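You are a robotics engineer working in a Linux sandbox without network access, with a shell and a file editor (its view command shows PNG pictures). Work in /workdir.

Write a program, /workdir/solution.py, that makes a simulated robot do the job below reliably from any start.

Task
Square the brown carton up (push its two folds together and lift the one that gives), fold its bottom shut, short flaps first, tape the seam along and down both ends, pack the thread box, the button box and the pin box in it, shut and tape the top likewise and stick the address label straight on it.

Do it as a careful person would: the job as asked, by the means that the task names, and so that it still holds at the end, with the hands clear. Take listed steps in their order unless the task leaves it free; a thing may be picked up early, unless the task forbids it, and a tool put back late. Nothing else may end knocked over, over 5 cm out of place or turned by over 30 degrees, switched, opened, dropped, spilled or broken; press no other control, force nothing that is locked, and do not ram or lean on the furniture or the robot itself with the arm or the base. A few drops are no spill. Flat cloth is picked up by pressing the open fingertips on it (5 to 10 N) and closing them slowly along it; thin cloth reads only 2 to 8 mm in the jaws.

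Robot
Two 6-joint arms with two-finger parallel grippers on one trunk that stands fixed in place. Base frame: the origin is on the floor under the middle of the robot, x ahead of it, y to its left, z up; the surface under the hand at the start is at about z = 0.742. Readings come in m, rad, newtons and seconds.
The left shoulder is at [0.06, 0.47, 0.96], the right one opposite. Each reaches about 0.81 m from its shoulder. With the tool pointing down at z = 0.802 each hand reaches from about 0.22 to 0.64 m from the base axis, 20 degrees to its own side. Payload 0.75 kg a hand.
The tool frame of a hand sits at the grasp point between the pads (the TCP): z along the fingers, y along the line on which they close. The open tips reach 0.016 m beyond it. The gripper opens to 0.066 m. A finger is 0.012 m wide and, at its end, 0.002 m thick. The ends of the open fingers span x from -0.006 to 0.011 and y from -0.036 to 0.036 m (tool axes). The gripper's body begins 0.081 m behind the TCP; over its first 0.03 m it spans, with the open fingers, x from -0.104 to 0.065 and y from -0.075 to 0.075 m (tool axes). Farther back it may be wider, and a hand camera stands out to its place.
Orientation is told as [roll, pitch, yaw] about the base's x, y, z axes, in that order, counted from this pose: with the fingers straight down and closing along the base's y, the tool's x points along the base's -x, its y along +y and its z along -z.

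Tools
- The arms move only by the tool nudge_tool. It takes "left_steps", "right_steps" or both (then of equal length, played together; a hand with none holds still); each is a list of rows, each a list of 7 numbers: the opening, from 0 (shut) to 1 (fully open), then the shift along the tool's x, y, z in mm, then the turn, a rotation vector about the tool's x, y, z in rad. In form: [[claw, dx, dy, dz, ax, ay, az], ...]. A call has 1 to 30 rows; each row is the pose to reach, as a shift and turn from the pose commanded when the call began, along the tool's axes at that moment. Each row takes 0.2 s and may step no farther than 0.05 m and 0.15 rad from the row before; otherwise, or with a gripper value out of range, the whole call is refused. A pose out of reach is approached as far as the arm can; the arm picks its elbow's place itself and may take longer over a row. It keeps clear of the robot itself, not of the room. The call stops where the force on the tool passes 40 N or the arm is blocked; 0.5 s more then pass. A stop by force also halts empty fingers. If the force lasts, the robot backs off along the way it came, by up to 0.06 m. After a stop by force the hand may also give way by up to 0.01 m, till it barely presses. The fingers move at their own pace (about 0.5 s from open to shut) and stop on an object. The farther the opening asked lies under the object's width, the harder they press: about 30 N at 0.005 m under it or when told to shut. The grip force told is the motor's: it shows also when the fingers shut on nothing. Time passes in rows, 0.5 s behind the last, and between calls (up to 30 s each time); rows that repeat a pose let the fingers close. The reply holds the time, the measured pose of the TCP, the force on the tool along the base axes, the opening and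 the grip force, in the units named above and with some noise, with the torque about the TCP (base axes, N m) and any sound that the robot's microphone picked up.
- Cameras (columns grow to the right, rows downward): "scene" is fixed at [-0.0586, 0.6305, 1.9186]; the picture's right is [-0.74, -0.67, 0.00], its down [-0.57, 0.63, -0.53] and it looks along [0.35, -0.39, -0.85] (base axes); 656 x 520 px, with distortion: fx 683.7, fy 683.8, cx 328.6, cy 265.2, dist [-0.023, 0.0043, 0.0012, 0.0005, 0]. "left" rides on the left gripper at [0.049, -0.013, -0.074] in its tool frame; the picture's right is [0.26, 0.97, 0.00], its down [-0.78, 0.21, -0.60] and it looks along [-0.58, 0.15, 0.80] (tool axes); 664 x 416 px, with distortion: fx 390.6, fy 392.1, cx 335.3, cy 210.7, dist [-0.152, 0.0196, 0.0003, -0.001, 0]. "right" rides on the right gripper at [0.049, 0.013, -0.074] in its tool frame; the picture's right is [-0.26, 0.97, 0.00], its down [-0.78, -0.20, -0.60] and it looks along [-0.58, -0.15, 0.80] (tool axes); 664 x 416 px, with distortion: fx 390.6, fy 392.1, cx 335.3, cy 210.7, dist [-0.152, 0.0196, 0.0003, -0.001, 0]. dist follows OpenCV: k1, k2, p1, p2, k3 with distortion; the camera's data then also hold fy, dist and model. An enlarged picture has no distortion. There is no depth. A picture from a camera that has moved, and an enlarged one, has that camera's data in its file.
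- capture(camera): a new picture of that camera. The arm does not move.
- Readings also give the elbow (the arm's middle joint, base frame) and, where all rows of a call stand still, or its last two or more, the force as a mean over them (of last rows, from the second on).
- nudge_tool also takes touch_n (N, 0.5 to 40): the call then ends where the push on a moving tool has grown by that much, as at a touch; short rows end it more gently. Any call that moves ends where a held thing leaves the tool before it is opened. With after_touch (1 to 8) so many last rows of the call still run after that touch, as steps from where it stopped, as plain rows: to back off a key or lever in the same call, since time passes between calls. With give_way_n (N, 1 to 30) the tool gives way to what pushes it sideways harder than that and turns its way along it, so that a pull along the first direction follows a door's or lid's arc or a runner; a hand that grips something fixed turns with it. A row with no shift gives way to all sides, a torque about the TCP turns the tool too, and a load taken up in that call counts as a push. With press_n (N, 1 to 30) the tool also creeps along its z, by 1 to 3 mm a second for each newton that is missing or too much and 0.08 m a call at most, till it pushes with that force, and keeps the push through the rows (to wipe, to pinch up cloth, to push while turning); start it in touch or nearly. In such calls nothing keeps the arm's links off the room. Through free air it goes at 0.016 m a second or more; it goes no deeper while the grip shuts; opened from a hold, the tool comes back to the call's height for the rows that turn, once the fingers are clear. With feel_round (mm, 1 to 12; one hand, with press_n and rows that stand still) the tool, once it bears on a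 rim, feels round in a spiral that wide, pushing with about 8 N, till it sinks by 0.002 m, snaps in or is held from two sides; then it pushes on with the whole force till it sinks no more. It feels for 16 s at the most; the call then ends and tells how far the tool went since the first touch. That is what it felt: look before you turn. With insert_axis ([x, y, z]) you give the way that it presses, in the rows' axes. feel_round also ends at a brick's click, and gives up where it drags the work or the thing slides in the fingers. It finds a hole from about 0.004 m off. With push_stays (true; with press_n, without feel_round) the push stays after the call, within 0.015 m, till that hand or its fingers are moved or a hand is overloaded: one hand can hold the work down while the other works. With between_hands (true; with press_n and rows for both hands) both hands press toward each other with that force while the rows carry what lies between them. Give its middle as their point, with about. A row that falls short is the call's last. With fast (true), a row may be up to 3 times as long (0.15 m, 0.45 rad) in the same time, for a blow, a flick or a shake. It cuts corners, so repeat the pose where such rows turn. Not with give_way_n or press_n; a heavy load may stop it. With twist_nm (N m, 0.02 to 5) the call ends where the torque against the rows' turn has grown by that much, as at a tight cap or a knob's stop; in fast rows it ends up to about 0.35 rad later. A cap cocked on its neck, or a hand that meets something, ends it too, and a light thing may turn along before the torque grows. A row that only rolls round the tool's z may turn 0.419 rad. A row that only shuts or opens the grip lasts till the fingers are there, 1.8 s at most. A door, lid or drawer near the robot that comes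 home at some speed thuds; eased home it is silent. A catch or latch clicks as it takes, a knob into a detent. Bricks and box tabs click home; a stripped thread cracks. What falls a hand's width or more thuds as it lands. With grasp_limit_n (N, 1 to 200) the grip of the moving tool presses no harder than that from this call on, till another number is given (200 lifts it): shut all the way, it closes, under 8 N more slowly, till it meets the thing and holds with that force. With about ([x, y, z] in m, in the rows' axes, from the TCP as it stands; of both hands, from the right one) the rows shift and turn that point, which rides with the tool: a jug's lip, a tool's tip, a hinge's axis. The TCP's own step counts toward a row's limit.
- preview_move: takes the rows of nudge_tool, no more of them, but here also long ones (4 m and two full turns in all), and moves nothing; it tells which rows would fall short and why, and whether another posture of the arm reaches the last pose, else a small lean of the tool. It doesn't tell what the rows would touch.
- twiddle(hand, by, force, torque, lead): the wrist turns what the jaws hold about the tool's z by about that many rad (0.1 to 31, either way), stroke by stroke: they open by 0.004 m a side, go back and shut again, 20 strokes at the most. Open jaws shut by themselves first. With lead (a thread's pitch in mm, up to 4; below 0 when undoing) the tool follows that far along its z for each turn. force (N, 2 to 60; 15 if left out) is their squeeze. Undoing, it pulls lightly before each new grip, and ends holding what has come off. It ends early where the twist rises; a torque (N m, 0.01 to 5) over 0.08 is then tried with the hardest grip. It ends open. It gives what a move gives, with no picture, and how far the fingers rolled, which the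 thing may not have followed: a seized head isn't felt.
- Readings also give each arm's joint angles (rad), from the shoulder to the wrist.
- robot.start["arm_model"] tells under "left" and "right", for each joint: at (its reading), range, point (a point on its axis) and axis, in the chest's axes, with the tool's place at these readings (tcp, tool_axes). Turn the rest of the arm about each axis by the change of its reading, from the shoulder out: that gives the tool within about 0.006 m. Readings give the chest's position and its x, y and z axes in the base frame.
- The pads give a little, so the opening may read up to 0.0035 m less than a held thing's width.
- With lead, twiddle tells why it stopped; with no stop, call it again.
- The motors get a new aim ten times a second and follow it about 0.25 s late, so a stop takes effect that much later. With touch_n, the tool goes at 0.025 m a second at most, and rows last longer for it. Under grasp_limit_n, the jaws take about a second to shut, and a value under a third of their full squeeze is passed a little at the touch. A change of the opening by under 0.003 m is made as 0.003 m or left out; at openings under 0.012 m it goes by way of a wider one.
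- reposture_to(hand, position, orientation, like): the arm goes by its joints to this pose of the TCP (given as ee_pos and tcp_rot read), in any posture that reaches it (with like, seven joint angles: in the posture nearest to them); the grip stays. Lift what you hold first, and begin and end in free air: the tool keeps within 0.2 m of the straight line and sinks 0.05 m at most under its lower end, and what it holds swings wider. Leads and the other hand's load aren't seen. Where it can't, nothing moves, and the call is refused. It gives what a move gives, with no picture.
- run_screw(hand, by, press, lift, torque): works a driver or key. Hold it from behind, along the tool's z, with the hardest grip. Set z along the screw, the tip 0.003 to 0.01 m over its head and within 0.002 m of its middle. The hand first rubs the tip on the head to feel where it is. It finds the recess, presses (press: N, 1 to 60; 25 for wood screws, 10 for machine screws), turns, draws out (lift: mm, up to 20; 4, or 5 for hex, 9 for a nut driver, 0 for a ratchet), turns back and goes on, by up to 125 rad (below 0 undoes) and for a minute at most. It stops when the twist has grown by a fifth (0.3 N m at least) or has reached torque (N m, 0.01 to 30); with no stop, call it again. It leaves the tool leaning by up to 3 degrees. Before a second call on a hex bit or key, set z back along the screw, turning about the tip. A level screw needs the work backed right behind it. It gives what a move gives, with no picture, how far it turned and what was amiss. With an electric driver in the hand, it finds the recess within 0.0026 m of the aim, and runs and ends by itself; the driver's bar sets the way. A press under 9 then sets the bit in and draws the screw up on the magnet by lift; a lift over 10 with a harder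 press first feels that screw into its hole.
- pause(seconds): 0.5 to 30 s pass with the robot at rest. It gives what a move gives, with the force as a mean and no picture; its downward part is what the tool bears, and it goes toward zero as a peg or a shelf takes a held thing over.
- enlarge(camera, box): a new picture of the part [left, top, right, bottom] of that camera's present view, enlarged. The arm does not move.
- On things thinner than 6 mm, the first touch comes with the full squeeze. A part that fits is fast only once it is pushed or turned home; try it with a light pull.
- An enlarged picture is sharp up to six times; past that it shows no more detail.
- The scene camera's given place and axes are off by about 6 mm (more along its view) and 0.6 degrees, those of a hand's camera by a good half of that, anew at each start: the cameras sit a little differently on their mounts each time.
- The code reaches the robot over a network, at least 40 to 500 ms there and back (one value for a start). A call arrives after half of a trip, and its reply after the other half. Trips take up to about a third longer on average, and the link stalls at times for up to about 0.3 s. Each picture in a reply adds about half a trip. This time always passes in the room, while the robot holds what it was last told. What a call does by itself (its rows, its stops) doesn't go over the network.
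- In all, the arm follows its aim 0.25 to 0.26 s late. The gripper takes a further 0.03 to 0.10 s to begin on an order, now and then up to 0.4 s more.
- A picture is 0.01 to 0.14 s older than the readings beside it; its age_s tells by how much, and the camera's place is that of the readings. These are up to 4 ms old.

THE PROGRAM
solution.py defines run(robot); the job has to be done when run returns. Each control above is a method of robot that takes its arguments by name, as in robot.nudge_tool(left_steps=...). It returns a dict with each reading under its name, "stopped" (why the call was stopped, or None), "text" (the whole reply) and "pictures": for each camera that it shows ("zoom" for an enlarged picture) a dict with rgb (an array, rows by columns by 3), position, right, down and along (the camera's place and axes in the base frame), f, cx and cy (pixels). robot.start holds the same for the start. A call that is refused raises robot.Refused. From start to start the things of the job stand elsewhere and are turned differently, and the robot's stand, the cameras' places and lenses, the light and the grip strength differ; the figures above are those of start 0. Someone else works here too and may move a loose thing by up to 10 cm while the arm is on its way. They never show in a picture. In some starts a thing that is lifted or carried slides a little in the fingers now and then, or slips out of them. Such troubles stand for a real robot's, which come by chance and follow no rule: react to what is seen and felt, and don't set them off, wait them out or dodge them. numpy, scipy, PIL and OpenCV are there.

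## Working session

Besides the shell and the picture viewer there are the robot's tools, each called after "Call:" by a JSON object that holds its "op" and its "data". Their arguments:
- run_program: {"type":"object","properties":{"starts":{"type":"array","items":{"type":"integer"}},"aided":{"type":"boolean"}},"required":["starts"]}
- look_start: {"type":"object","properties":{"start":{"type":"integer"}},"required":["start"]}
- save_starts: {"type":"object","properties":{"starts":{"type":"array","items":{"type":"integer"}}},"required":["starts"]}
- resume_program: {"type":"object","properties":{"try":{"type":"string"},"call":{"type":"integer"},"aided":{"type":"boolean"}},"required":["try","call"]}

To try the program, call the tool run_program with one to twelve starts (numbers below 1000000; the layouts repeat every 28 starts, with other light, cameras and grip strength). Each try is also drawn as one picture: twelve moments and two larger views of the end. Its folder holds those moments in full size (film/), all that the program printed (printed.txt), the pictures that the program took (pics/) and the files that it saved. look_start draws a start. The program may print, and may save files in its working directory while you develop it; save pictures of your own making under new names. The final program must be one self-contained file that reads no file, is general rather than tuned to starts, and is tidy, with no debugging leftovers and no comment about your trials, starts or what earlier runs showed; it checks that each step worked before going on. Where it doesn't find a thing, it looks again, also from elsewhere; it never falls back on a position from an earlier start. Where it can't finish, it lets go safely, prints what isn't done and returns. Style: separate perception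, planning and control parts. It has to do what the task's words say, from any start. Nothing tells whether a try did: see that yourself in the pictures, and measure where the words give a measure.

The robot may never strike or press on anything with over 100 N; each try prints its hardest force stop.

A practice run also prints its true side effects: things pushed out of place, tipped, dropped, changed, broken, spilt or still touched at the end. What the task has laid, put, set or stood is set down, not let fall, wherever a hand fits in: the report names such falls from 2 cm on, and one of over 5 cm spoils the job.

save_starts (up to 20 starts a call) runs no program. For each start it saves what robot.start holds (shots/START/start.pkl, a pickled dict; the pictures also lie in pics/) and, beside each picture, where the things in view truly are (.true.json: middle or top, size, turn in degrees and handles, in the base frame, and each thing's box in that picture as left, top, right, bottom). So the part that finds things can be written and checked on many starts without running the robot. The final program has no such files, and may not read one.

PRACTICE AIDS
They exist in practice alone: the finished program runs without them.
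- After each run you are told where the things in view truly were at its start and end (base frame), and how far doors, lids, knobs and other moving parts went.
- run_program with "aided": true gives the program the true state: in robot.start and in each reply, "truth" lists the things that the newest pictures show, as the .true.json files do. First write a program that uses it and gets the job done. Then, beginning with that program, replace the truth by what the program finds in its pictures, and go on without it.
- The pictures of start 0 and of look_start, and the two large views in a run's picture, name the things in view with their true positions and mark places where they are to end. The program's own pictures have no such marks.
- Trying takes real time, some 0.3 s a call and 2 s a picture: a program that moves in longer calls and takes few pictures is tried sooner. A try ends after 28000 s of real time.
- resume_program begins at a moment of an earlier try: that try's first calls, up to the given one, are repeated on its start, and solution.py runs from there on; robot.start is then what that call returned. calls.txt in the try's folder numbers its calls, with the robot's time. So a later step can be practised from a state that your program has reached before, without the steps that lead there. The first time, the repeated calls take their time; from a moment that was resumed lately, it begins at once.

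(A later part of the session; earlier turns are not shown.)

Call:
{"op": "run_program", "data": {"starts": [84,88,89,90,93,95,96,100,104,105,106,107], "aided": true}}

```text
start 84: the program ran to its end; ended at 1396 s after 598 calls; force stops 0; side effects: none; picture: runs/108_start84/film.png
truly, at the start (base frame, m): brown carton middle [0.413, 0.12, 0.744], turned -90.0 degrees; thread box middle [0.337, 0.288, 0.758], turned 83.0 degrees; brown carton inside top [0.371, 0.12, 0.815], turned -90.0 degrees; button box middle [0.541, 0.365, 0.756], turned -105.0 degrees; pin box middle [0.332, 0.458, 0.753], turned 19.0 degrees; address label middle [0.343, -0.24, 0.815], turned -90.0 degrees; brown carton back bottom flap middle [0.329, -0.02, 0.753], turned to 0.0 degrees (shut 90.0, open 0.0); brown carton back wall middle [0.413, -0.02, 0.753], turned to 178.0 degrees (shut 90.0, open 0.0); brown carton front bottom flap middle [0.329, 0.12, 0.744], turned to 0.0 degrees (shut 90.0, open 0.0); brown carton left bottom flap middle [0.333, 0.15, 0.75], turned to 0.0 degrees (shut 90.0, open 0.0); brown carton back top flap middle [0.497, -0.02, 0.753], turned to 0.0 degrees (shut 90.0, open 0.0); brown carton left wall middle [0.413, 0.15, 0.75], turned to 2.0 degrees (shut 90.0, open 0.0); label feeder middle [0.376, -0.24, 0.777], turned -90.0 degrees; brown carton front top flap middle [0.497, 0.12, 0.744], turned to 0.0 degrees (shut 90.0, open 0.0); brown carton left top flap middle [0.493, 0.15, 0.75], turned to 0.0 degrees (shut 90.0, open 0.0)
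truly, at the end (base frame, m): brown carton middle [0.435, 0.036, 0.792], turned -16.0 degrees; address label middle [0.427, -0.003, 0.842], turned -106.0 degrees; label feeder middle [0.376, -0.24, 0.777], turned -90.0 degrees; blue tape gun middle [0.556, -0.309, 0.769], turned 91.0 degrees; brown carton back wall middle [0.393, -0.102, 0.792], turned to 89.2 degrees (shut 90.0, open 0.0); brown carton back top flap middle [0.403, -0.067, 0.84], turned to 90.2 degrees (shut 90.0, open 0.0)
truly, parts that move: brown carton back bottom flap turns from 90 (shut) to 0 (open) degrees: 0 at the start, -0.7 to 90.3 on the way, 90 at the end; brown carton back wall turns from 90 (shut) to 0 (open) degrees: 178 at the start, 45 to 178 on the way, 89.2 at the end; brown carton front bottom flap turns from 90 (shut) to 0 (open) degrees: 0 at the start, -0.1 to 90.3 on the way, 90 at the end; brown carton left bottom flap turns from 90 (shut) to 0 (open) degrees: 0 at the start, 0 to 144.2 on the way, 89.7 at the end; brown carton back top flap turns from 90 (shut) to 0 (open) degrees: 0 at the start, -1.3 to 90.3 on the way, 90.2 at the end; brown carton left wall turns from 90 (shut) to 0 (open) degrees: 2 at the start, 2 to 135 on the way, 90.8 at the end; brown carton front top flap turns from 90 (shut) to 0 (open) degrees: 0 at the start, -0.2 to 90.3 on the way, 90.3 at the end; brown carton left top flap turns from 90 (shut) to 0 (open) degrees: 0 at the start, 0 to 139.8 on the way, 90 at the end

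start 88: the program ran to its end; ended at 1371 s after 698 calls; force stops 0; side effects: none; picture: runs/108_start88/film.png
truly, at the start (base frame, m): brown carton middle [0.466, 0.036, 0.744], turned -82.0 degrees; thread box middle [0.488, 0.397, 0.757], turned 72.0 degrees; brown carton inside top [0.424, 0.031, 0.815], turned -82.0 degrees; button box middle [0.475, 0.237, 0.756], turned 97.0 degrees; pin box middle [0.607, 0.308, 0.753], turned 127.0 degrees; address label middle [0.385, -0.329, 0.815], turned -86.0 degrees; brown carton back bottom flap middle [0.401, -0.113, 0.753], turned to 0.0 degrees (shut 90.0, open 0.0); brown carton right bottom flap middle [0.409, -0.143, 0.746], turned to -0.0 degrees (shut 90.0, open 0.0); brown carton front bottom flap middle [0.383, 0.025, 0.744], turned to 0.0 degrees (shut 90.0, open 0.0); brown carton left bottom flap middle [0.383, 0.056, 0.75], turned to 0.0 degrees (shut 90.0, open 0.0); brown carton back wall middle [0.484, -0.102, 0.753], turned to 178.0 degrees (shut 90.0, open 0.0); brown carton right wall middle [0.488, -0.132, 0.746], turned to 2.0 degrees (shut 90.0, open 0.0); brown carton left wall middle [0.462, 0.066, 0.75], turned to 2.0 degrees (shut 90.0, open 0.0); brown carton back top flap middle [0.568, -0.091, 0.753], turned to 0.0 degrees (shut 90.0, open 0.0); brown carton right top flap middle [0.568, -0.122, 0.746], turned to -0.0 degrees (shut 90.0, open 0.0); brown carton front top flap middle [0.549, 0.047, 0.744], turned to 0.0 degrees (shut 90.0, open 0.0)
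truly, at the end (base frame, m): brown carton middle [0.494, -0.018, 0.792], turned -26.0 degrees; address label middle [0.478, -0.055, 0.842], turned -116.0 degrees; label feeder middle [0.418, -0.327, 0.777], turned -86.0 degrees; brown carton back wall middle [0.43, -0.146, 0.792], turned to 89.3 degrees (shut 90.0, open 0.0); brown carton back top flap middle [0.446, -0.114, 0.84], turned to 90.2 degrees (shut 90.0, open 0.0)
truly, parts that move: brown carton back bottom flap turns from 90 (shut) to 0 (open) degrees: 0 at the start, -1.4 to 90.3 on the way, 90 at the end; brown carton right bottom flap turns from 90 (shut) to 0 (open) degrees: -0 at the start, -0 to 148.3 on the way, 89.7 at the end; brown carton front bottom flap turns from 90 (shut) to 0 (open) degrees: 0 at the start, -0.8 to 90.4 on the way, 90 at the end; brown carton left bottom flap turns from 90 (shut) to 0 (open) degrees: 0 at the start, 0 to 143.9 on the way, 89.7 at the end; brown carton back wall turns from 90 (shut) to 0 (open) degrees: 178 at the start, 45 to 178 on the way, 89.3 at the end; brown carton right wall turns from 90 (shut) to 0 (open) degrees: 2 at the start, 2 to 135 on the way, 90.7 at the end; brown carton left wall turns from 90 (shut) to 0 (open) degrees: 2 at the start, 2 to 135 on the way, 90.7 at the end; brown carton back top flap turns from 90 (shut) to 0 (open) degrees: 0 at the start, -0.3 to 90.3 on the way, 90.2 at the end

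start 89: the program ran to its end; ended at 1182 s after 618 calls; force stops 0; side effects: none; picture: runs/108_start89/film.png
truly, at the start (base frame, m): brown carton middle [0.474, 0.097, 0.744], turned -90.0 degrees; thread box middle [0.363, 0.42, 0.757], turned -123.0 degrees; button box middle [0.523, 0.374, 0.756], turned -177.0 degrees; pin box middle [0.364, 0.3, 0.753], turned 126.0 degrees; address label middle [0.35, -0.284, 0.815], turned -70.0 degrees; brown carton back bottom flap middle [0.391, -0.043, 0.753], turned to 0.0 degrees (shut 90.0, open 0.0); brown carton front bottom flap middle [0.39, 0.097, 0.744], turned to 0.0 degrees (shut 90.0, open 0.0); brown carton left bottom flap middle [0.394, 0.127, 0.75], turned to 0.0 degrees (shut 90.0, open 0.0); brown carton back wall middle [0.475, -0.043, 0.753], turned to 178.0 degrees (shut 90.0, open 0.0); brown carton right wall middle [0.475, -0.073, 0.746], turned to 2.0 degrees (shut 90.0, open 0.0); brown carton left wall middle [0.473, 0.127, 0.75], turned to 2.0 degrees (shut 90.0, open 0.0); label feeder middle [0.382, -0.273, 0.777], turned -70.0 degrees; brown carton left top flap middle [0.553, 0.128, 0.75], turned to 0.0 degrees (shut 90.0, open 0.0); brown carton back top flap middle [0.559, -0.042, 0.753], turned to 0.0 degrees (shut 90.0, open 0.0); brown carton front top flap middle [0.558, 0.098, 0.744], turned to 0.0 degrees (shut 90.0, open 0.0)
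truly, at the end (base frame, m): brown carton middle [0.44, 0.036, 0.792], turned -15.0 degrees; address label middle [0.435, -0.002, 0.842], turned -105.0 degrees; label feeder middle [0.381, -0.273, 0.777], turned -70.0 degrees; blue tape gun middle [0.582, -0.335, 0.769], turned 100.0 degrees; brown carton back wall middle [0.403, -0.103, 0.792], turned to 90.1 degrees (shut 90.0, open 0.0); brown carton back top flap middle [0.412, -0.068, 0.84], turned to 90.2 degrees (shut 90.0, open 0.0)
truly, parts that move: brown carton back bottom flap turns from 90 (shut) to 0 (open) degrees: 0 at the start, 0 to 90.3 on the way, 90 at the end; brown carton front bottom flap turns from 90 (shut) to 0 (open) degrees: 0 at the start, 0 to 90.3 on the way, 90 at the end; brown carton left bottom flap turns from 90 (shut) to 0 (open) degrees: 0 at the start, 0 to 144.2 on the way, 89.7 at the end; brown carton back wall turns from 90 (shut) to 0 (open) degrees: 178 at the start, 45 to 178 on the way, 90.1 at the end; brown carton right wall turns from 90 (shut) to 0 (open) degrees: 2 at the start, 2 to 135 on the way, 89.9 at the end; brown carton left wall turns from 90 (shut) to 0 (open) degrees: 2 at the start, 2 to 135 on the way, 89.9 at the end; brown carton left top flap turns from 90 (shut) to 0 (open) degrees: 0 at the start, -0.2 to 139.9 on the way, 90 at the end; brown carton back top flap turns from 90 (shut) to 0 (open) degrees: 0 at the start, -1.3 to 90.3 on the way, 90.2 at the end

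start 90: the program ran to its end; ended at 1278 s after 624 calls; force stops 0; side effects: none; picture: runs/108_start90/film.png
truly, at the start (base frame, m): brown carton middle [0.413, 0.17, 0.744], turned -90.0 degrees; thread box middle [0.368, 0.398, 0.757], turned 104.0 degrees; brown carton inside top [0.371, 0.17, 0.815], turned -90.0 degrees; button box middle [0.541, 0.32, 0.757], turned -49.0 degrees; pin box middle [0.307, 0.529, 0.753], turned -128.0 degrees; address label middle [0.343, -0.19, 0.815], turned -90.0 degrees; brown carton back bottom flap middle [0.329, 0.03, 0.753], turned to 0.0 degrees (shut 90.0, open 0.0); brown carton back wall middle [0.413, 0.03, 0.753], turned to 178.0 degrees (shut 90.0, open 0.0); brown carton front bottom flap middle [0.329, 0.17, 0.744], turned to 0.0 degrees (shut 90.0, open 0.0); brown carton left bottom flap middle [0.333, 0.2, 0.75], turned to 0.0 degrees (shut 90.0, open 0.0); brown carton left wall middle [0.413, 0.2, 0.75], turned to 2.0 degrees (shut 90.0, open 0.0); brown carton back top flap middle [0.497, 0.03, 0.753], turned to 0.0 degrees (shut 90.0, open 0.0); label feeder middle [0.376, -0.19, 0.777], turned -90.0 degrees; brown carton front top flap middle [0.497, 0.17, 0.744], turned to 0.0 degrees (shut 90.0, open 0.0); brown carton left top flap middle [0.493, 0.2, 0.75], turned to 0.0 degrees (shut 90.0, open 0.0); blue tape gun middle [0.552, -0.256, 0.769], turned 93.0 degrees
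truly, at the end (base frame, m): brown carton middle [0.431, 0.043, 0.792], turned -15.0 degrees; address label middle [0.422, 0.006, 0.842], turned -105.0 degrees; label feeder middle [0.376, -0.19, 0.777], turned -90.0 degrees; blue tape gun middle [0.545, -0.244, 0.769], turned 95.0 degrees; brown carton back wall middle [0.392, -0.095, 0.792], turned to 89.4 degrees (shut 90.0, open 0.0)
truly, parts that move: brown carton back bottom flap turns from 90 (shut) to 0 (open) degrees: 0 at the start, 0 to 90.3 on the way, 90 at the end; brown carton back wall turns from 90 (shut) to 0 (open) degrees: 178 at the start, 45 to 178 on the way, 89.4 at the end; brown carton front bottom flap turns from 90 (shut) to 0 (open) degrees: 0 at the start, 0 to 90.3 on the way, 90 at the end; brown carton left bottom flap turns from 90 (shut) to 0 (open) degrees: 0 at the start, 0 to 144.1 on the way, 89.7 at the end; brown carton left wall turns from 90 (shut) to 0 (open) degrees: 2 at the start, 2 to 135 on the way, 90.6 at the end; brown carton back top flap turns from 90 (shut) to 0 (open) degrees: 0 at the start, -1.6 to 90.3 on the way, 90.2 at the end; brown carton front top flap turns from 90 (shut) to 0 (open) degrees: 0 at the start, 0 to 90.3 on the way, 90.3 at the end; brown carton left top flap turns from 90 (shut) to 0 (open) degrees: 0 at the start, -0.6 to 139.9 on the way, 90 at the end

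start 93: the program ran to its end; ended at 1386 s after 674 calls; force stops 0; side effects: none; picture: runs/108_start93/film.png
truly, at the start (base frame, m): brown carton middle [0.413, 0.12, 0.744], turned -90.0 degrees; thread box middle [0.346, 0.338, 0.757], turned -160.0 degrees; brown carton inside top [0.371, 0.12, 0.815], turned -90.0 degrees; button box middle [0.539, 0.32, 0.756], turned 105.0 degrees; pin box middle [0.447, 0.436, 0.753], turned -121.0 degrees; address label middle [0.343, -0.24, 0.815], turned -90.0 degrees; brown carton back bottom flap middle [0.329, -0.02, 0.753], turned to 0.0 degrees (shut 90.0, open 0.0); brown carton front bottom flap middle [0.329, 0.12, 0.744], turned to 0.0 degrees (shut 90.0, open 0.0); brown carton back wall middle [0.413, -0.02, 0.753], turned to 178.0 degrees (shut 90.0, open 0.0); brown carton left bottom flap middle [0.333, 0.15, 0.75], turned to 0.0 degrees (shut 90.0, open 0.0); brown carton left wall middle [0.413, 0.15, 0.75], turned to 2.0 degrees (shut 90.0, open 0.0); brown carton back top flap middle [0.497, -0.02, 0.753], turned to 0.0 degrees (shut 90.0, open 0.0); brown carton front top flap middle [0.497, 0.12, 0.744], turned to 0.0 degrees (shut 90.0, open 0.0); brown carton left top flap middle [0.493, 0.15, 0.75], turned to 0.0 degrees (shut 90.0, open 0.0); label feeder middle [0.376, -0.24, 0.777], turned -90.0 degrees; blue tape gun middle [0.552, -0.306, 0.769], turned 93.0 degrees
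truly, at the end (base frame, m): brown carton middle [0.441, 0.028, 0.792], turned -17.0 degrees; address label middle [0.434, -0.008, 0.842], turned -106.0 degrees; label feeder middle [0.376, -0.24, 0.777], turned -90.0 degrees; blue tape gun middle [0.553, -0.301, 0.769], turned 93.0 degrees; brown carton back wall middle [0.401, -0.11, 0.792], turned to 90.4 degrees (shut 90.0, open 0.0); brown carton back top flap middle [0.411, -0.076, 0.84], turned to 90.2 degrees (shut 90.0, open 0.0)
truly, parts that move: brown carton back bottom flap turns from 90 (shut) to 0 (open) degrees: 0 at the start, -1.8 to 90.3 on the way, 90 at the end; brown carton front bottom flap turns from 90 (shut) to 0 (open) degrees: 0 at the start, -1.5 to 90.3 on the way, 90 at the end; brown carton back wall turns from 90 (shut) to 0 (open) degrees: 178 at the start, 45 to 178 on the way, 90.4 at the end; brown carton left bottom flap turns from 90 (shut) to 0 (open) degrees: 0 at the start, 0 to 144.2 on the way, 89.7 at the end; brown carton left wall turns from 90 (shut) to 0 (open) degrees: 2 at the start, 2 to 135 on the way, 89.6 at the end; brown carton back top flap turns from 90 (shut) to 0 (open) degrees: 0 at the start, -6.8 to 90.3 on the way, 90.2 at the end; brown carton front top flap turns from 90 (shut) to 0 (open) degrees: 0 at the start, -0.5 to 90.3 on the way, 90.3 at the end; brown carton left top flap turns from 90 (shut) to 0 (open) degrees: 0 at the start, -0.2 to 139.8 on the way, 90 at the end

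start 95: the program ran to its end; ended at 1172 s after 579 calls; force stops 0; side effects: none; picture: runs/108_start95/film.png
truly, at the start (base frame, m): brown carton middle [0.425, 0.1, 0.744], turned -102.0 degrees; thread box middle [0.327, 0.366, 0.757], turned -145.0 degrees; brown carton inside top [0.384, 0.109, 0.815], turned -102.0 degrees; button box middle [0.549, 0.343, 0.756], turned -131.0 degrees; pin box middle [0.442, 0.343, 0.753], turned -115.0 degrees; address label middle [0.317, -0.251, 0.815], turned -114.0 degrees; brown carton back bottom flap middle [0.314, -0.019, 0.753], turned to 0.0 degrees (shut 90.0, open 0.0); brown carton right bottom flap middle [0.311, -0.049, 0.746], turned to -0.0 degrees (shut 90.0, open 0.0); brown carton back wall middle [0.396, -0.037, 0.753], turned to 178.0 degrees (shut 90.0, open 0.0); brown carton right wall middle [0.39, -0.066, 0.746], turned to 2.0 degrees (shut 90.0, open 0.0); brown carton front bottom flap middle [0.343, 0.118, 0.744], turned to 0.0 degrees (shut 90.0, open 0.0); brown carton left bottom flap middle [0.353, 0.146, 0.75], turned to 0.0 degrees (shut 90.0, open 0.0); brown carton back top flap middle [0.478, -0.054, 0.753], turned to 0.0 degrees (shut 90.0, open 0.0); brown carton right top flap middle [0.468, -0.083, 0.746], turned to -0.0 degrees (shut 90.0, open 0.0); brown carton left wall middle [0.432, 0.129, 0.75], turned to 2.0 degrees (shut 90.0, open 0.0); label feeder middle [0.347, -0.264, 0.777], turned -114.0 degrees
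truly, at the end (base frame, m): brown carton middle [0.431, 0.031, 0.792], turned -15.0 degrees; address label middle [0.426, -0.007, 0.842], turned -106.0 degrees; label feeder middle [0.347, -0.264, 0.777], turned -114.0 degrees; blue tape gun middle [0.583, -0.34, 0.769], turned 98.0 degrees; brown carton back wall middle [0.392, -0.107, 0.792], turned to 89.6 degrees (shut 90.0, open 0.0); brown carton back top flap middle [0.401, -0.073, 0.84], turned to 90.2 degrees (shut 90.0, open 0.0)
truly, parts that move: brown carton back bottom flap turns from 90 (shut) to 0 (open) degrees: 0 at the start, -0.4 to 90.3 on the way, 90 at the end; brown carton right bottom flap turns from 90 (shut) to 0 (open) degrees: -0 at the start, -0 to 147.9 on the way, 89.7 at the end; brown carton back wall turns from 90 (shut) to 0 (open) degrees: 178 at the start, 45 to 178 on the way, 89.6 at the end; brown carton right wall turns from 90 (shut) to 0 (open) degrees: 2 at the start, 2 to 135 on the way, 90.4 at the end; brown carton front bottom flap turns from 90 (shut) to 0 (open) degrees: 0 at the start, -0.2 to 90.3 on the way, 90 at the end; brown carton left bottom flap turns from 90 (shut) to 0 (open) degrees: 0 at the start, 0 to 144.5 on the way, 89.7 at the end; brown carton back top flap turns from 90 (shut) to 0 (open) degrees: 0 at the start, -2.8 to 90.3 on the way, 90.2 at the end; brown carton right top flap turns from 90 (shut) to 0 (open) degrees: -0 at the start, -0 to 137.6 on the way, 90 at the end

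start 96: the program ran to its end; ended at 1252 s after 598 calls; force stops 0; side effects: none; picture: runs/108_start96/film.png
truly, at the start (base frame, m): brown carton middle [0.302, 0.057, 0.744], turned -84.0 degrees; thread box middle [0.392, 0.268, 0.757], turned -172.0 degrees; brown carton inside top [0.26, 0.053, 0.815], turned -84.0 degrees; button box middle [0.34, 0.375, 0.756], turned 145.0 degrees; pin box middle [0.509, 0.275, 0.753], turned 97.0 degrees; address label middle [0.311, -0.326, 0.815], turned -87.0 degrees; brown carton back wall middle [0.315, -0.082, 0.753], turned to 178.0 degrees (shut 90.0, open 0.0); brown carton back top flap middle [0.398, -0.074, 0.753], turned to 0.0 degrees (shut 90.0, open 0.0); brown carton back bottom flap middle [0.232, -0.09, 0.753], turned to 0.0 degrees (shut 90.0, open 0.0); brown carton front top flap middle [0.385, 0.065, 0.744], turned to 0.0 degrees (shut 90.0, open 0.0); brown carton left wall middle [0.299, 0.087, 0.75], turned to 2.0 degrees (shut 90.0, open 0.0); brown carton left top flap middle [0.378, 0.095, 0.75], turned to 0.0 degrees (shut 90.0, open 0.0); brown carton front bottom flap middle [0.218, 0.049, 0.744], turned to 0.0 degrees (shut 90.0, open 0.0); brown carton left bottom flap middle [0.219, 0.08, 0.75], turned to 0.0 degrees (shut 90.0, open 0.0); label feeder middle [0.344, -0.325, 0.777], turned -87.0 degrees; blue tape gun middle [0.554, -0.363, 0.769], turned 84.0 degrees
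truly, at the end (base frame, m): brown carton middle [0.436, 0.004, 0.792], turned -27.0 degrees; button box middle [0.354, -0.008, 0.765], turned -119.0 degrees; address label middle [0.421, -0.031, 0.842], turned -118.0 degrees; label feeder middle [0.344, -0.325, 0.777], turned -87.0 degrees; blue tape gun middle [0.56, -0.364, 0.769], turned 84.0 degrees; brown carton back wall middle [0.371, -0.124, 0.792], turned to 90.2 degrees (shut 90.0, open 0.0); brown carton back top flap middle [0.387, -0.093, 0.84], turned to 90.2 degrees (shut 90.0, open 0.0); brown carton right top flap middle [0.462, -0.09, 0.836], turned to 90.0 degrees (shut 90.0, open 0.0)
truly, parts that move: brown carton back wall turns from 90 (shut) to 0 (open) degrees: 178 at the start, 45 to 178 on the way, 90.2 at the end; brown carton back top flap turns from 90 (shut) to 0 (open) degrees: 0 at the start, -1.9 to 90.3 on the way, 90.2 at the end; brown carton back bottom flap turns from 90 (shut) to 0 (open) degrees: 0 at the start, -0.3 to 90.4 on the way, 90 at the end; brown carton front top flap turns from 90 (shut) to 0 (open) degrees: 0 at the start, 0 to 90.3 on the way, 90.3 at the end; brown carton left wall turns from 90 (shut) to 0 (open) degrees: 2 at the start, 2 to 135 on the way, 89.8 at the end; brown carton left top flap turns from 90 (shut) to 0 (open) degrees: 0 at the start, -0.8 to 139.8 on the way, 90 at the end; brown carton front bottom flap turns from 90 (shut) to 0 (open) degrees: 0 at the start, 0 to 90.3 on the way, 90 at the end; brown carton left bottom flap turns from 90 (shut) to 0 (open) degrees: 0 at the start, 0 to 144.1 on the way, 89.7 at the end

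start 100: the program ran to its end; ended at 1283 s after 651 calls; force stops 0; side effects: none; picture: runs/108_start100/film.png
truly, at the start (base frame, m): brown carton middle [0.432, 0.172, 0.744], turned -93.0 degrees; thread box middle [0.305, 0.376, 0.757], turned 69.0 degrees; brown carton inside top [0.39, 0.174, 0.815], turned -93.0 degrees; button box middle [0.297, 0.492, 0.756], turned -89.0 degrees; pin box middle [0.434, 0.391, 0.753], turned -114.0 degrees; address label middle [0.347, -0.192, 0.815], turned -96.0 degrees; brown carton back bottom flap middle [0.342, 0.036, 0.753], turned to 0.0 degrees (shut 90.0, open 0.0); brown carton back wall middle [0.425, 0.033, 0.753], turned to 178.0 degrees (shut 90.0, open 0.0); brown carton front bottom flap middle [0.348, 0.176, 0.744], turned to 0.0 degrees (shut 90.0, open 0.0); brown carton left bottom flap middle [0.353, 0.206, 0.75], turned to 0.0 degrees (shut 90.0, open 0.0); brown carton left wall middle [0.433, 0.202, 0.75], turned to 2.0 degrees (shut 90.0, open 0.0); brown carton back top flap middle [0.509, 0.029, 0.753], turned to 0.0 degrees (shut 90.0, open 0.0); label feeder middle [0.379, -0.195, 0.777], turned -96.0 degrees; brown carton front top flap middle [0.515, 0.168, 0.744], turned to 0.0 degrees (shut 90.0, open 0.0); brown carton left top flap middle [0.513, 0.199, 0.75], turned to 0.0 degrees (shut 90.0, open 0.0); carton leaflet middle [0.694, 0.244, 0.873], turned -86.0 degrees
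truly, at the end (base frame, m): brown carton middle [0.433, 0.043, 0.792], turned -18.0 degrees; address label middle [0.427, 0.005, 0.842], turned -108.0 degrees; label feeder middle [0.379, -0.195, 0.777], turned -96.0 degrees; blue tape gun middle [0.587, -0.293, 0.769], turned 94.0 degrees; brown carton back wall middle [0.391, -0.094, 0.792], turned to 90.6 degrees (shut 90.0, open 0.0)
truly, parts that move: brown carton back bottom flap turns from 90 (shut) to 0 (open) degrees: 0 at the start, -0.3 to 90.3 on the way, 90.1 at the end; brown carton back wall turns from 90 (shut) to 0 (open) degrees: 178 at the start, 45 to 178 on the way, 90.6 at the end; brown carton front bottom flap turns from 90 (shut) to 0 (open) degrees: 0 at the start, 0 to 90.3 on the way, 90 at the end; brown carton left bottom flap turns from 90 (shut) to 0 (open) degrees: 0 at the start, 0 to 144.3 on the way, 89.7 at the end; brown carton left wall turns from 90 (shut) to 0 (open) degrees: 2 at the start, 2 to 135 on the way, 89.4 at the end; brown carton back top flap turns from 90 (shut) to 0 (open) degrees: 0 at the start, -13.8 to 90.3 on the way, 90.2 at the end; brown carton front top flap turns from 90 (shut) to 0 (open) degrees: 0 at the start, -1.2 to 90.3 on the way, 90.3 at the end; brown carton left top flap turns from 90 (shut) to 0 (open) degrees: 0 at the start, -0.6 to 139.8 on the way, 90 at the end

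start 104: the program ran to its end; ended at 1372 s after 617 calls; force stops 0; side effects: none; picture: runs/108_start104/film.png
truly, at the start (base frame, m): brown carton middle [0.427, 0.07, 0.744], turned -111.0 degrees; thread box middle [0.412, 0.32, 0.757], turned 95.0 degrees; brown carton inside top [0.388, 0.085, 0.815], turned -111.0 degrees; button box middle [0.527, 0.343, 0.756], turned -68.0 degrees; pin box middle [0.456, 0.449, 0.753], turned 63.0 degrees; address label middle [0.329, -0.238, 0.815], turned -119.0 degrees; brown carton back bottom flap middle [0.299, -0.031, 0.753], turned to 0.0 degrees (shut 90.0, open 0.0); brown carton back wall middle [0.378, -0.061, 0.753], turned to 178.0 degrees (shut 90.0, open 0.0); brown carton front bottom flap middle [0.349, 0.1, 0.744], turned to 0.0 degrees (shut 90.0, open 0.0); brown carton left bottom flap middle [0.363, 0.126, 0.75], turned to 0.0 degrees (shut 90.0, open 0.0); brown carton back top flap middle [0.456, -0.091, 0.753], turned to 0.0 degrees (shut 90.0, open 0.0); brown carton left wall middle [0.438, 0.098, 0.75], turned to 2.0 degrees (shut 90.0, open 0.0); label feeder middle [0.357, -0.254, 0.777], turned -119.0 degrees; brown carton front top flap middle [0.506, 0.04, 0.744], turned to 0.0 degrees (shut 90.0, open 0.0); brown carton left top flap middle [0.513, 0.069, 0.75], turned to 0.0 degrees (shut 90.0, open 0.0)
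truly, at the end (base frame, m): brown carton middle [0.435, 0.025, 0.792], turned -17.0 degrees; address label middle [0.426, -0.01, 0.842], turned -108.0 degrees; label feeder middle [0.357, -0.254, 0.777], turned -119.0 degrees; brown carton back wall middle [0.393, -0.112, 0.792], turned to 89.6 degrees (shut 90.0, open 0.0); brown carton back top flap middle [0.403, -0.078, 0.84], turned to 90.2 degrees (shut 90.0, open 0.0); blue tape gun middle [0.623, -0.311, 0.769], turned 74.0 degrees
truly, parts that move: brown carton back bottom flap turns from 90 (shut) to 0 (open) degrees: 0 at the start, 0 to 90.3 on the way, 90 at the end; brown carton back wall turns from 90 (shut) to 0 (open) degrees: 178 at the start, 45 to 178 on the way, 89.6 at the end; brown carton front bottom flap turns from 90 (shut) to 0 (open) degrees: 0 at the start, 0 to 90.3 on the way, 90 at the end; brown carton left bottom flap turns from 90 (shut) to 0 (open) degrees: 0 at the start, 0 to 144.4 on the way, 89.7 at the end; brown carton back top flap turns from 90 (shut) to 0 (open) degrees: 0 at the start, -2.2 to 90.3 on the way, 90.2 at the end; brown carton left wall turns from 90 (shut) to 0 (open) degrees: 2 at the start, 2 to 135 on the way, 90.4 at the end; brown carton front top flap turns from 90 (shut) to 0 (open) degrees: 0 at the start, -0.6 to 90.3 on the way, 90.3 at the end; brown carton left top flap turns from 90 (shut) to 0 (open) degrees: 0 at the start, 0 to 139.8 on the way, 90 at the end

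start 105: the program ran to its end; ended at 1438 s after 701 calls; force stops 0; side effects: none; picture: runs/108_start105/film.png
truly, at the start (base frame, m): brown carton middle [0.461, 0.106, 0.744], turned -89.0 degrees; thread box middle [0.598, 0.343, 0.757], turned 9.0 degrees; brown carton inside top [0.419, 0.105, 0.815], turned -89.0 degrees; button box middle [0.494, 0.413, 0.756], turned -100.0 degrees; pin box middle [0.425, 0.315, 0.753], turned -156.0 degrees; address label middle [0.408, -0.269, 0.815], turned -75.0 degrees; brown carton left bottom flap middle [0.381, 0.134, 0.75], turned to 0.0 degrees (shut 90.0, open 0.0); brown carton left wall middle [0.46, 0.136, 0.75], turned to 2.0 degrees (shut 90.0, open 0.0); brown carton front bottom flap middle [0.377, 0.104, 0.744], turned to 0.0 degrees (shut 90.0, open 0.0); brown carton back bottom flap middle [0.38, -0.036, 0.753], turned to 0.0 degrees (shut 90.0, open 0.0); brown carton left top flap middle [0.54, 0.137, 0.75], turned to 0.0 degrees (shut 90.0, open 0.0); brown carton back wall middle [0.464, -0.034, 0.753], turned to 178.0 degrees (shut 90.0, open 0.0); brown carton front top flap middle [0.545, 0.107, 0.744], turned to 0.0 degrees (shut 90.0, open 0.0); label feeder middle [0.44, -0.261, 0.777], turned -75.0 degrees; brown carton back top flap middle [0.548, -0.032, 0.753], turned to 0.0 degrees (shut 90.0, open 0.0)
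truly, at the end (base frame, m): brown carton middle [0.528, -0.03, 0.792], turned -27.0 degrees; address label middle [0.515, -0.067, 0.842], turned -118.0 degrees; label feeder middle [0.44, -0.261, 0.777], turned -75.0 degrees; brown carton back wall middle [0.463, -0.158, 0.792], turned to 90.3 degrees (shut 90.0, open 0.0); brown carton back top flap middle [0.479, -0.127, 0.84], turned to 90.2 degrees (shut 90.0, open 0.0); blue tape gun middle [0.638, -0.332, 0.769], turned 99.0 degrees
truly, parts that move: brown carton left bottom flap turns from 90 (shut) to 0 (open) degrees: 0 at the start, -4.9 to 142.7 on the way, 89.8 at the end; brown carton left wall turns from 90 (shut) to 0 (open) degrees: 2 at the start, 2 to 135 on the way, 89.7 at the end; brown carton front bottom flap turns from 90 (shut) to 0 (open) degrees: 0 at the start, -0.3 to 90.3 on the way, 90 at the end; brown carton back bottom flap turns from 90 (shut) to 0 (open) degrees: 0 at the start, 0 to 90.4 on the way, 90 at the end; brown carton left top flap turns from 90 (shut) to 0 (open) degrees: 0 at the start, -7.5 to 137.8 on the way, 90 at the end; brown carton back wall turns from 90 (shut) to 0 (open) degrees: 178 at the start, 45 to 178 on the way, 90.3 at the end; brown carton front top flap turns from 90 (shut) to 0 (open) degrees: 0 at the start, -0.1 to 90.4 on the way, 90.3 at the end; brown carton back top flap turns from 90 (shut) to 0 (open) degrees: 0 at the start, -0.7 to 90.3 on the way, 90.2 at the end

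start 106: the program ran to its end; ended at 1373 s after 608 calls; force stops 0; side effects: none; picture: runs/108_start106/film.png
truly, at the start (base frame, m): thread box middle [0.33, 0.35, 0.757], turned -16.0 degrees; brown carton inside top [0.348, 0.085, 0.815], turned -84.0 degrees; button box middle [0.612, 0.26, 0.756], turned -163.0 degrees; pin box middle [0.462, 0.355, 0.753], turned -94.0 degrees; address label middle [0.331, -0.282, 0.815], turned -104.0 degrees; brown carton back bottom flap middle [0.321, -0.059, 0.753], turned to 0.0 degrees (shut 90.0, open 0.0); brown carton right bottom flap middle [0.328, -0.088, 0.746], turned to -0.0 degrees (shut 90.0, open 0.0); brown carton back wall middle [0.404, -0.05, 0.753], turned to 178.0 degrees (shut 90.0, open 0.0); brown carton front bottom flap middle [0.306, 0.081, 0.744], turned to 0.0 degrees (shut 90.0, open 0.0); brown carton right wall middle [0.407, -0.08, 0.746], turned to 2.0 degrees (shut 90.0, open 0.0); brown carton left bottom flap middle [0.307, 0.111, 0.75], turned to 0.0 degrees (shut 90.0, open 0.0); brown carton left wall middle [0.387, 0.119, 0.75], turned to 2.0 degrees (shut 90.0, open 0.0); brown carton back top flap middle [0.487, -0.041, 0.753], turned to 0.0 degrees (shut 90.0, open 0.0); brown carton left top flap middle [0.466, 0.127, 0.75], turned to 0.0 degrees (shut 90.0, open 0.0); brown carton right top flap middle [0.487, -0.072, 0.746], turned to -0.0 degrees (shut 90.0, open 0.0); brown carton front top flap middle [0.473, 0.098, 0.744], turned to 0.0 degrees (shut 90.0, open 0.0)
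truly, at the end (base frame, m): brown carton middle [0.436, 0.039, 0.792], turned -17.0 degrees; address label middle [0.43, 0.0, 0.842], turned -107.0 degrees; label feeder middle [0.363, -0.29, 0.777], turned -104.0 degrees; blue tape gun middle [0.552, -0.304, 0.769], turned 97.0 degrees; brown carton back wall middle [0.394, -0.098, 0.792], turned to 90.3 degrees (shut 90.0, open 0.0); brown carton back top flap middle [0.405, -0.064, 0.84], turned to 90.2 degrees (shut 90.0, open 0.0)
truly, parts that move: brown carton back bottom flap turns from 90 (shut) to 0 (open) degrees: 0 at the start, 0 to 90.3 on the way, 90 at the end; brown carton right bottom flap turns from 90 (shut) to 0 (open) degrees: -0 at the start, -0 to 147.3 on the way, 89.7 at the end; brown carton back wall turns from 90 (shut) to 0 (open) degrees: 178 at the start, 45 to 178 on the way, 90.3 at the end; brown carton front bottom flap turns from 90 (shut) to 0 (open) degrees: 0 at the start, 0 to 90.3 on the way, 90 at the end; brown carton right wall turns from 90 (shut) to 0 (open) degrees: 2 at the start, 2 to 135 on the way, 89.7 at the end; brown carton left bottom flap turns from 90 (shut) to 0 (open) degrees: 0 at the start, 0 to 144.2 on the way, 89.7 at the end; brown carton left wall turns from 90 (shut) to 0 (open) degrees: 2 at the start, 2 to 135 on the way, 89.7 at the end; brown carton back top flap turns from 90 (shut) to 0 (open) degrees: 0 at the start, -4.8 to 90.3 on the way, 90.2 at the end

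start 107: the program ran to its end; ended at 1383 s after 631 calls; force stops 0; side effects: none; picture: runs/108_start107/film.png
truly, at the start (base frame, m): brown carton middle [0.413, 0.07, 0.744], turned -90.0 degrees; thread box middle [0.345, 0.25, 0.757], turned -3.0 degrees; brown carton inside top [0.371, 0.07, 0.815], turned -90.0 degrees; button box middle [0.473, 0.345, 0.756], turned 122.0 degrees; pin box middle [0.373, 0.343, 0.753], turned -129.0 degrees; address label middle [0.343, -0.29, 0.815], turned -90.0 degrees; brown carton back bottom flap middle [0.329, -0.07, 0.753], turned to 0.0 degrees (shut 90.0, open 0.0); brown carton right bottom flap middle [0.333, -0.1, 0.746], turned to -0.0 degrees (shut 90.0, open 0.0); brown carton back wall middle [0.413, -0.07, 0.753], turned to 178.0 degrees (shut 90.0, open 0.0); brown carton front bottom flap middle [0.329, 0.07, 0.744], turned to 0.0 degrees (shut 90.0, open 0.0); brown carton right wall middle [0.413, -0.1, 0.746], turned to 2.0 degrees (shut 90.0, open 0.0); brown carton left bottom flap middle [0.333, 0.1, 0.75], turned to 0.0 degrees (shut 90.0, open 0.0); brown carton left wall middle [0.413, 0.1, 0.75], turned to 2.0 degrees (shut 90.0, open 0.0); brown carton back top flap middle [0.497, -0.07, 0.753], turned to 0.0 degrees (shut 90.0, open 0.0); brown carton left top flap middle [0.493, 0.1, 0.75], turned to 0.0 degrees (shut 90.0, open 0.0); brown carton right top flap middle [0.493, -0.1, 0.746], turned to -0.0 degrees (shut 90.0, open 0.0)
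truly, at the end (base frame, m): brown carton middle [0.44, -0.004, 0.792], turned -27.0 degrees; address label middle [0.427, -0.04, 0.842], turned -117.0 degrees; label feeder middle [0.376, -0.29, 0.777], turned -90.0 degrees; blue tape gun middle [0.556, -0.35, 0.769], turned 94.0 degrees; brown carton back wall middle [0.376, -0.133, 0.792], turned to 90.1 degrees (shut 90.0, open 0.0); brown carton back top flap middle [0.392, -0.101, 0.84], turned to 90.2 degrees (shut 90.0, open 0.0); brown carton right top flap middle [0.467, -0.098, 0.836], turned to 90.0 degrees (shut 90.0, open 0.0)
truly, parts that move: brown carton back bottom flap turns from 90 (shut) to 0 (open) degrees: 0 at the start, 0 to 90.3 on the way, 90 at the end; brown carton right bottom flap turns from 90 (shut) to 0 (open) degrees: -0 at the start, -0 to 142.4 on the way, 89.7 at the end; brown carton back wall turns from 90 (shut) to 0 (open) degrees: 178 at the start, 45 to 178 on the way, 90.1 at the end; brown carton front bottom flap turns from 90 (shut) to 0 (open) degrees: 0 at the start, 0 to 90.3 on the way, 90 at the end; brown carton right wall turns from 90 (shut) to 0 (open) degrees: 2 at the start, 2 to 135 on the way, 89.9 at the end; brown carton left bottom flap turns from 90 (shut) to 0 (open) degrees: 0 at the start, 0 to 144.4 on the way, 89.7 at the end; brown carton left wall turns from 90 (shut) to 0 (open) degrees: 2 at the start, 2 to 135 on the way, 89.9 at the end; brown carton back top flap turns from 90 (shut) to 0 (open) degrees: 0 at the start, -0.4 to 90.3 on the way, 90.2 at the end
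```

```bash
cd /workdir; for d in runs/108_*; do echo "== $d $(grep -c CKPT $d/log.txt)"; grep "Trying\|TROUBLE\|!!\|label on\| tape \[" $d/log.txt | cut -c1-170; done
```

```text
== runs/108_start100 13
[231] Trying again, as a hand was held up.
[354] tape [0.73 0.76 0.57 0.58 0.62 0.59 0.61 0.65 0.34 0.32]
[596] tape [0.71 0.72 0.65 0.64 0.64 0.61 0.61 0.61 0.37 0.37]
[649] label on 0.9995213 [0.0046 0.0333 0.0025] -0.6340163057051065
== runs/108_start104 13
[314] tape [0.6  0.62 0.53 0.55 0.62 0.63 0.62 0.58 0.34 0.3 ]
[558] tape [0.38 0.38 0.53 0.59 0.61 0.6  0.59 0.57 0.33 0.33]
[615] label on 0.76131886 [0.0018 0.0356 0.0025] -1.3262682814911173
== runs/108_start105 13
[164] !! stopped in row 3 (right hand): the arm was blocked; the commanded pose is now the measured one
[164] Trying again, as stopped in row 3 (right hand): the arm was blocked; the commanded pose is now the measured one.
[390] tape [0.62 0.72 0.7  0.63 0.65 0.63 0.67 0.74 0.31 0.32]
[638] tape [0.47 0.51 0.66 0.63 0.65 0.65 0.66 0.7  0.28 0.27]
[669] !! left hand out of reach, approached as far as the arm can: row 4 (row 4: the arm would meet the other arm; short by 0.004 m and 0.0 rad)
[669] Trying again, as a hand could not follow its path.
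[687] label on 0.988879 [0.005  0.033  0.0025] -1.2844417467492768
== runs/108_start106 13
[214] Trying again, as a hand was held up.
[316] tape [0.47 0.55 0.78 0.78 0.78 0.8  0.89 0.8  0.35 0.33]
[556] tape [0.26 0.31 0.77 0.78 0.83 0.84 0.79 0.78 0.3  0.3 ]
[606] label on 0.922073 [0.0059 0.0323 0.0025] -0.4688628048628374
== runs/108_start107 13
[236] !! stopped in row 17 (right hand): the held thing left the tool; the commanded pose is now the measured one
[236] Trying again, as the tape gun has slipped out of the fingers.
[335] tape [0.53 0.53 0.71 0.7  0.72 0.73 0.72 0.72 0.37 0.36]
[576] tape [0.53 0.53 0.7  0.72 0.71 0.7  0.68 0.68 0.38 0.36]
[629] label on 0.99995965 [0.0044 0.0343 0.0025] -0.3339890457664687
== runs/108_start84 13
[309] tape [0.53 0.76 0.64 0.64 0.64 0.66 0.68 0.65 0.29 0.28]
[546] tape [0.48 0.46 0.56 0.64 0.64 0.65 0.64 0.63 0.33 0.32]
[596] label on 0.9856488 [0.0042 0.0327 0.0025] -0.06317988480134673
== runs/108_start88 13
[318] tape [ 0.01 -0.    0.66  0.71  0.72  0.73  0.67  0.7   0.36  0.34]
[394] tape [0.64 0.63 0.64 0.66 0.66 0.7  0.68 0.73 0.35 0.36]
[629] tape [0.54 0.54 0.65 0.66 0.67 0.69 0.69 0.72 0.34 0.33]
[684] label on 0.9983862 [0.003  0.0311 0.0025] -0.5533090708431949
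== runs/108_start89 13
[327] tape [0.58 0.66 0.66 0.66 0.63 0.65 0.65 0.64 0.42 0.43]
[566] tape [0.65 0.59 0.68 0.65 0.64 0.64 0.64 0.63 0.31 0.34]
[616] label on 0.99785453 [0.0048 0.0335 0.0025] -0.10308052431937931
== runs/108_start90 13
[313] tape [0.74 0.77 0.52 0.57 0.57 0.57 0.54 0.54 0.31 0.31]
[567] tape [0.7  0.7  0.62 0.59 0.59 0.58 0.57 0.52 0.31 0.32]
[622] label on 0.9787088 [0.0014 0.0337 0.0025] -0.14347623163366308
== runs/108_start93 13
[332] !! stopped in row 13 (right hand): the held thing left the tool; the commanded pose is now the measured one
[332] Trying again, as the tape gun has slipped out of the fingers.
[365] tape [0.72 0.74 0.56 0.57 0.61 0.56 0.57 0.59 0.32 0.33]
[626] tape [0.58 0.62 0.58 0.62 0.62 0.63 0.61 0.58 0.2  0.21]
[672] label on 0.99946964 [0.0031 0.0355 0.0025] 0.297137604928956
== runs/108_start95 13
[292] tape [0.55 0.56 0.74 0.77 0.79 0.81 0.77 0.75 0.34 0.34]
[527] tape [0.41 0.4  0.74 0.74 0.79 0.81 0.78 0.75 0.34 0.34]
[577] label on 0.9976641 [0.0056 0.0335 0.0025] -0.3208149120949457
== runs/108_start96 13
[309] tape [0.66 0.68 0.61 0.6  0.64 0.64 0.64 0.63 0.21 0.19]
[546] tape [0.64 0.71 0.6  0.63 0.66 0.61 0.64 0.64 0.23 0.21]
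[596] label on 0.996739 [0.0021 0.0346 0.0025] -0.7073920936164164
```

```bash
cd /workdir; awk -F'[][]' '$2>=222 && $2<=275' runs/108_start107/log.txt | cut -c1-200; echo; awk -F'[][]' '$2>=315 && $2<=366' runs/108_start93/log.txt | cut -c1-200; echo; awk -F'[][]' '$2>=638' runs/108_start105/log.txt | cut -c1-200; cat dev/f.sh
```

```text
[225] track [ 0.373 -0.044  0.861] -30 [90. 59. 84. 52. 87.] 0.81
[225]    true (array([ 0.379, -0.044,  0.861]), -30.0) Kbf=53 fbf=53 ftf=2 lbf=87 lw=90 rbf=87 rw=90 ([0.343, -0.106, 0.861], -30.0, 90)
[225] CKPT 4 t=505 real=419 cpu=29
[225] shove None
[229] recognise tape gun [ 0.534 -0.32   0.769] 94 [0.57]
[236] !! stopped in row 17 (right hand): the held thing left the tool; the commanded pose is now the measured one
[236] STOP the tape gun has slipped out of the fing |r [ 568 -406  843] e[0 0 0] r[0 0 0] F[-10   2   0] g0
[236] Trying again, as the tape gun has slipped out of the fingers.
[257] recognise tape gun [ 0.558 -0.338  0.769] 93 [0.44, -0.03, 0.16, 0.32]
[259] recognise tape gun [ 0.558 -0.337  0.769] 93 [0.55]
[264] recognise tape gun [ 0.557 -0.337  0.769] 94 [0.57]

[315] heard rip, rip, rip
[316] heard rip, rip
[316]   roll (-0.104, 0.014, 45, -1, -10) at [-116.   -4.   -1.]  F [  5. -10.  -6.] g 21.6 ff 33 q2 1.41
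[317]   roll (-0.119, -0.005, 28, 0, 0) at [-116.    1.   -4.]  F [ 3. -3. -2.] g 21.6 ff 33 q2 1.35
[318]   roll (-0.114, -0.0086, 26, 2, -1) at [-112.    0.  -10.]  F [-2.  0.  0.] g 21.6 ff 32 q2 1.37
[319]   roll (-0.114, np.float64(-0.004860245385581721), 26, 3.5, -1) at [-112.    1.   -8.]  F [ -3.  -0. -10.] g 21.6 ff 33 q2 1.36
[320]   roll (-0.114, np.float64(-0.004791489636047218), 26, 5, -1) at [-112.    1.   -7.]  F [-8.  6. -9.] g 21.6 ff 32 q2 1.36
[321]   roll (-0.114, np.float64(-0.004505344693058097), 26, 6.5, -1) at [-110.    1.   -5.]  F [-12.  10.  -8.] g 21.6 ff 33 q2 1.36
[322] heard rip
[322]   roll (-0.114, np.float64(-0.0034553931609840084), 26, 8, -1) at [-108.    1.   -3.]  F [-12.   9.  -8.] g 22.0 ff 33 q2 1.36
[323]   roll (-0.114, np.float64(-0.0015495340185110989), 26, 9.5, -1) at [-107.    1.   -1.]  F [-14.  13.  -8.] g 22.0 ff 33 q2 1.36
[324] heard rip
[324]   roll (-0.114, np.float64(-0.025638602912528206), 26, 9.5, -1) at [-105.    2.  -25.]  F [-7. -0.  1.] g 22.4 ff 33 q2 1.39
[325] heard rip, snap
[325]   roll (-0.114, np.float64(-0.025638602912528206), 44, 7, 0) at [-96.   1. -26.]  F [-12.  14.  -7.] g 23.2 ff 33 q2 1.47
[326]   roll (-0.13, 0.04, 58, 0, 0) at [-127.   -0.   40.]  F [ -3.   4. -10.] g 22.8 ff 32 q2 1.28
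[330]   roll (-0.1, 0.065, 62, 0, 0) at [-97.   3.  66.]  F [ -2.   4. -10.] g 22.8 ff 33 q2 1.23
[332] !! stopped in row 13 (right hand): the held thing left the tool; the commanded pose is now the measured one
[332] heard thud
[332] STOP the tape gun has slipped out of the fing |r [ 551 -303  974] e[0 0 0] r[0 0 0] F[-6 -1 -3] g0
[332] Trying again, as the tape gun has slipped out of the fingers.
[353] recognise tape gun [ 0.625 -0.259  0.769] 121 [0.58, 0.26, 0.18, 0.26]
[355] recognise tape gun [ 0.625 -0.259  0.769] 122 [0.55]
[365] track [ 0.379 -0.052  0.861] -25 [89. 91. 90. 88. 90.] 0.78
[365]    true (array([ 0.381, -0.056,  0.861]), -26.0) fbf=90 rbf=90 rw=89 ([0.349, -0.12, 0.861], -26.0, 90)
[365] tape [0.72 0.74 0.56 0.57 0.61 0.56 0.57 0.59 0.32 0.33]
[365] CKPT 5 t=756 real=636 cpu=35

[638] track [ 0.493 -0.094  0.792] -26 [90. 90. 90. 89. 90.] 0.88
[638]    true (array([ 0.495, -0.096,  0.792]), -28.0) Ktf=90 ([0.528, -0.032, 0.792], -28.0, 90)
[638] tape [0.47 0.51 0.66 0.63 0.65 0.65 0.66 0.7  0.28 0.27]
[638] CKPT 10 t=1304 real=1145 cpu=57
[638] shove None
[641] recognise label feeder [ 0.407 -0.269  0.816] 16 [0.81]
[654] label 0.9736191 [-0.0016 -0.0005  0.0014] [-0.   0.  -0.2]
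[657] track [ 0.492 -0.094  0.792] -27 [91. 86. 90. 81. 89.] 0.8
[657]    true (array([ 0.495, -0.096,  0.792]), -28.0) Ktf=90 fbf=90 ftf=90 ltf=90 lw=90 rbf=90 rtf=90 rw=90 ([0.528, -0.032, 0.792], -28.0, 90)
[663] bear [0.0004 0.0003 0.0029]
[669] !! left hand out of reach, approached as far as the arm can: row 4 (row 4: the arm would meet the other arm; short by 0.004 m and 0.0 rad)
[669] STOP a hand could not follow its path |l [536 -67 861] e[-1  1  1] r[0 0 0] F[2 0 4] g0
[669] Trying again, as a hand could not follow its path.
[681] track [ 0.492 -0.092  0.792] -26 [91. 82. 90. 82. 93.] 0.86
[681]    true (array([ 0.496, -0.094,  0.792]), -27.0) Ktf=90 fbf=90 ftf=90 ltf=90 lw=90 rbf=90 rtf=90 rw=90 ([0.528, -0.03, 0.792], -27.0, 90)
[687] track [ 0.493 -0.093  0.792] -26 [90. 83. 90. 81. 93.] 0.93
[687]    true (array([ 0.496, -0.094,  0.792]), -27.0) Ktf=90 ([0.528, -0.03, 0.792], -27.0, 90)
[687] label on 0.988879 [0.005  0.033  0.0025] -1.2844417467492768
[687] CKPT 11 t=1408 real=1242 cpu=59
[691] recognise tape gun [ 0.615 -0.293  0.769] 84 [0.77]
[698] recognise tape gun [ 0.623 -0.294  0.769] 100 [0.83]
[701] CKPT 12 t=1438 real=1259 cpu=59
f () 
{ 
    awk -F'[][]' -v a=$2 -v b=$3 '$2>=a && $2<=b' runs/$1/log.txt | sed 's/np.float64//g; s/\([0-9]\.[0-9]\{3\}\)[0-9]*/\1/g' | cut -c1-${4:-170}
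}
```

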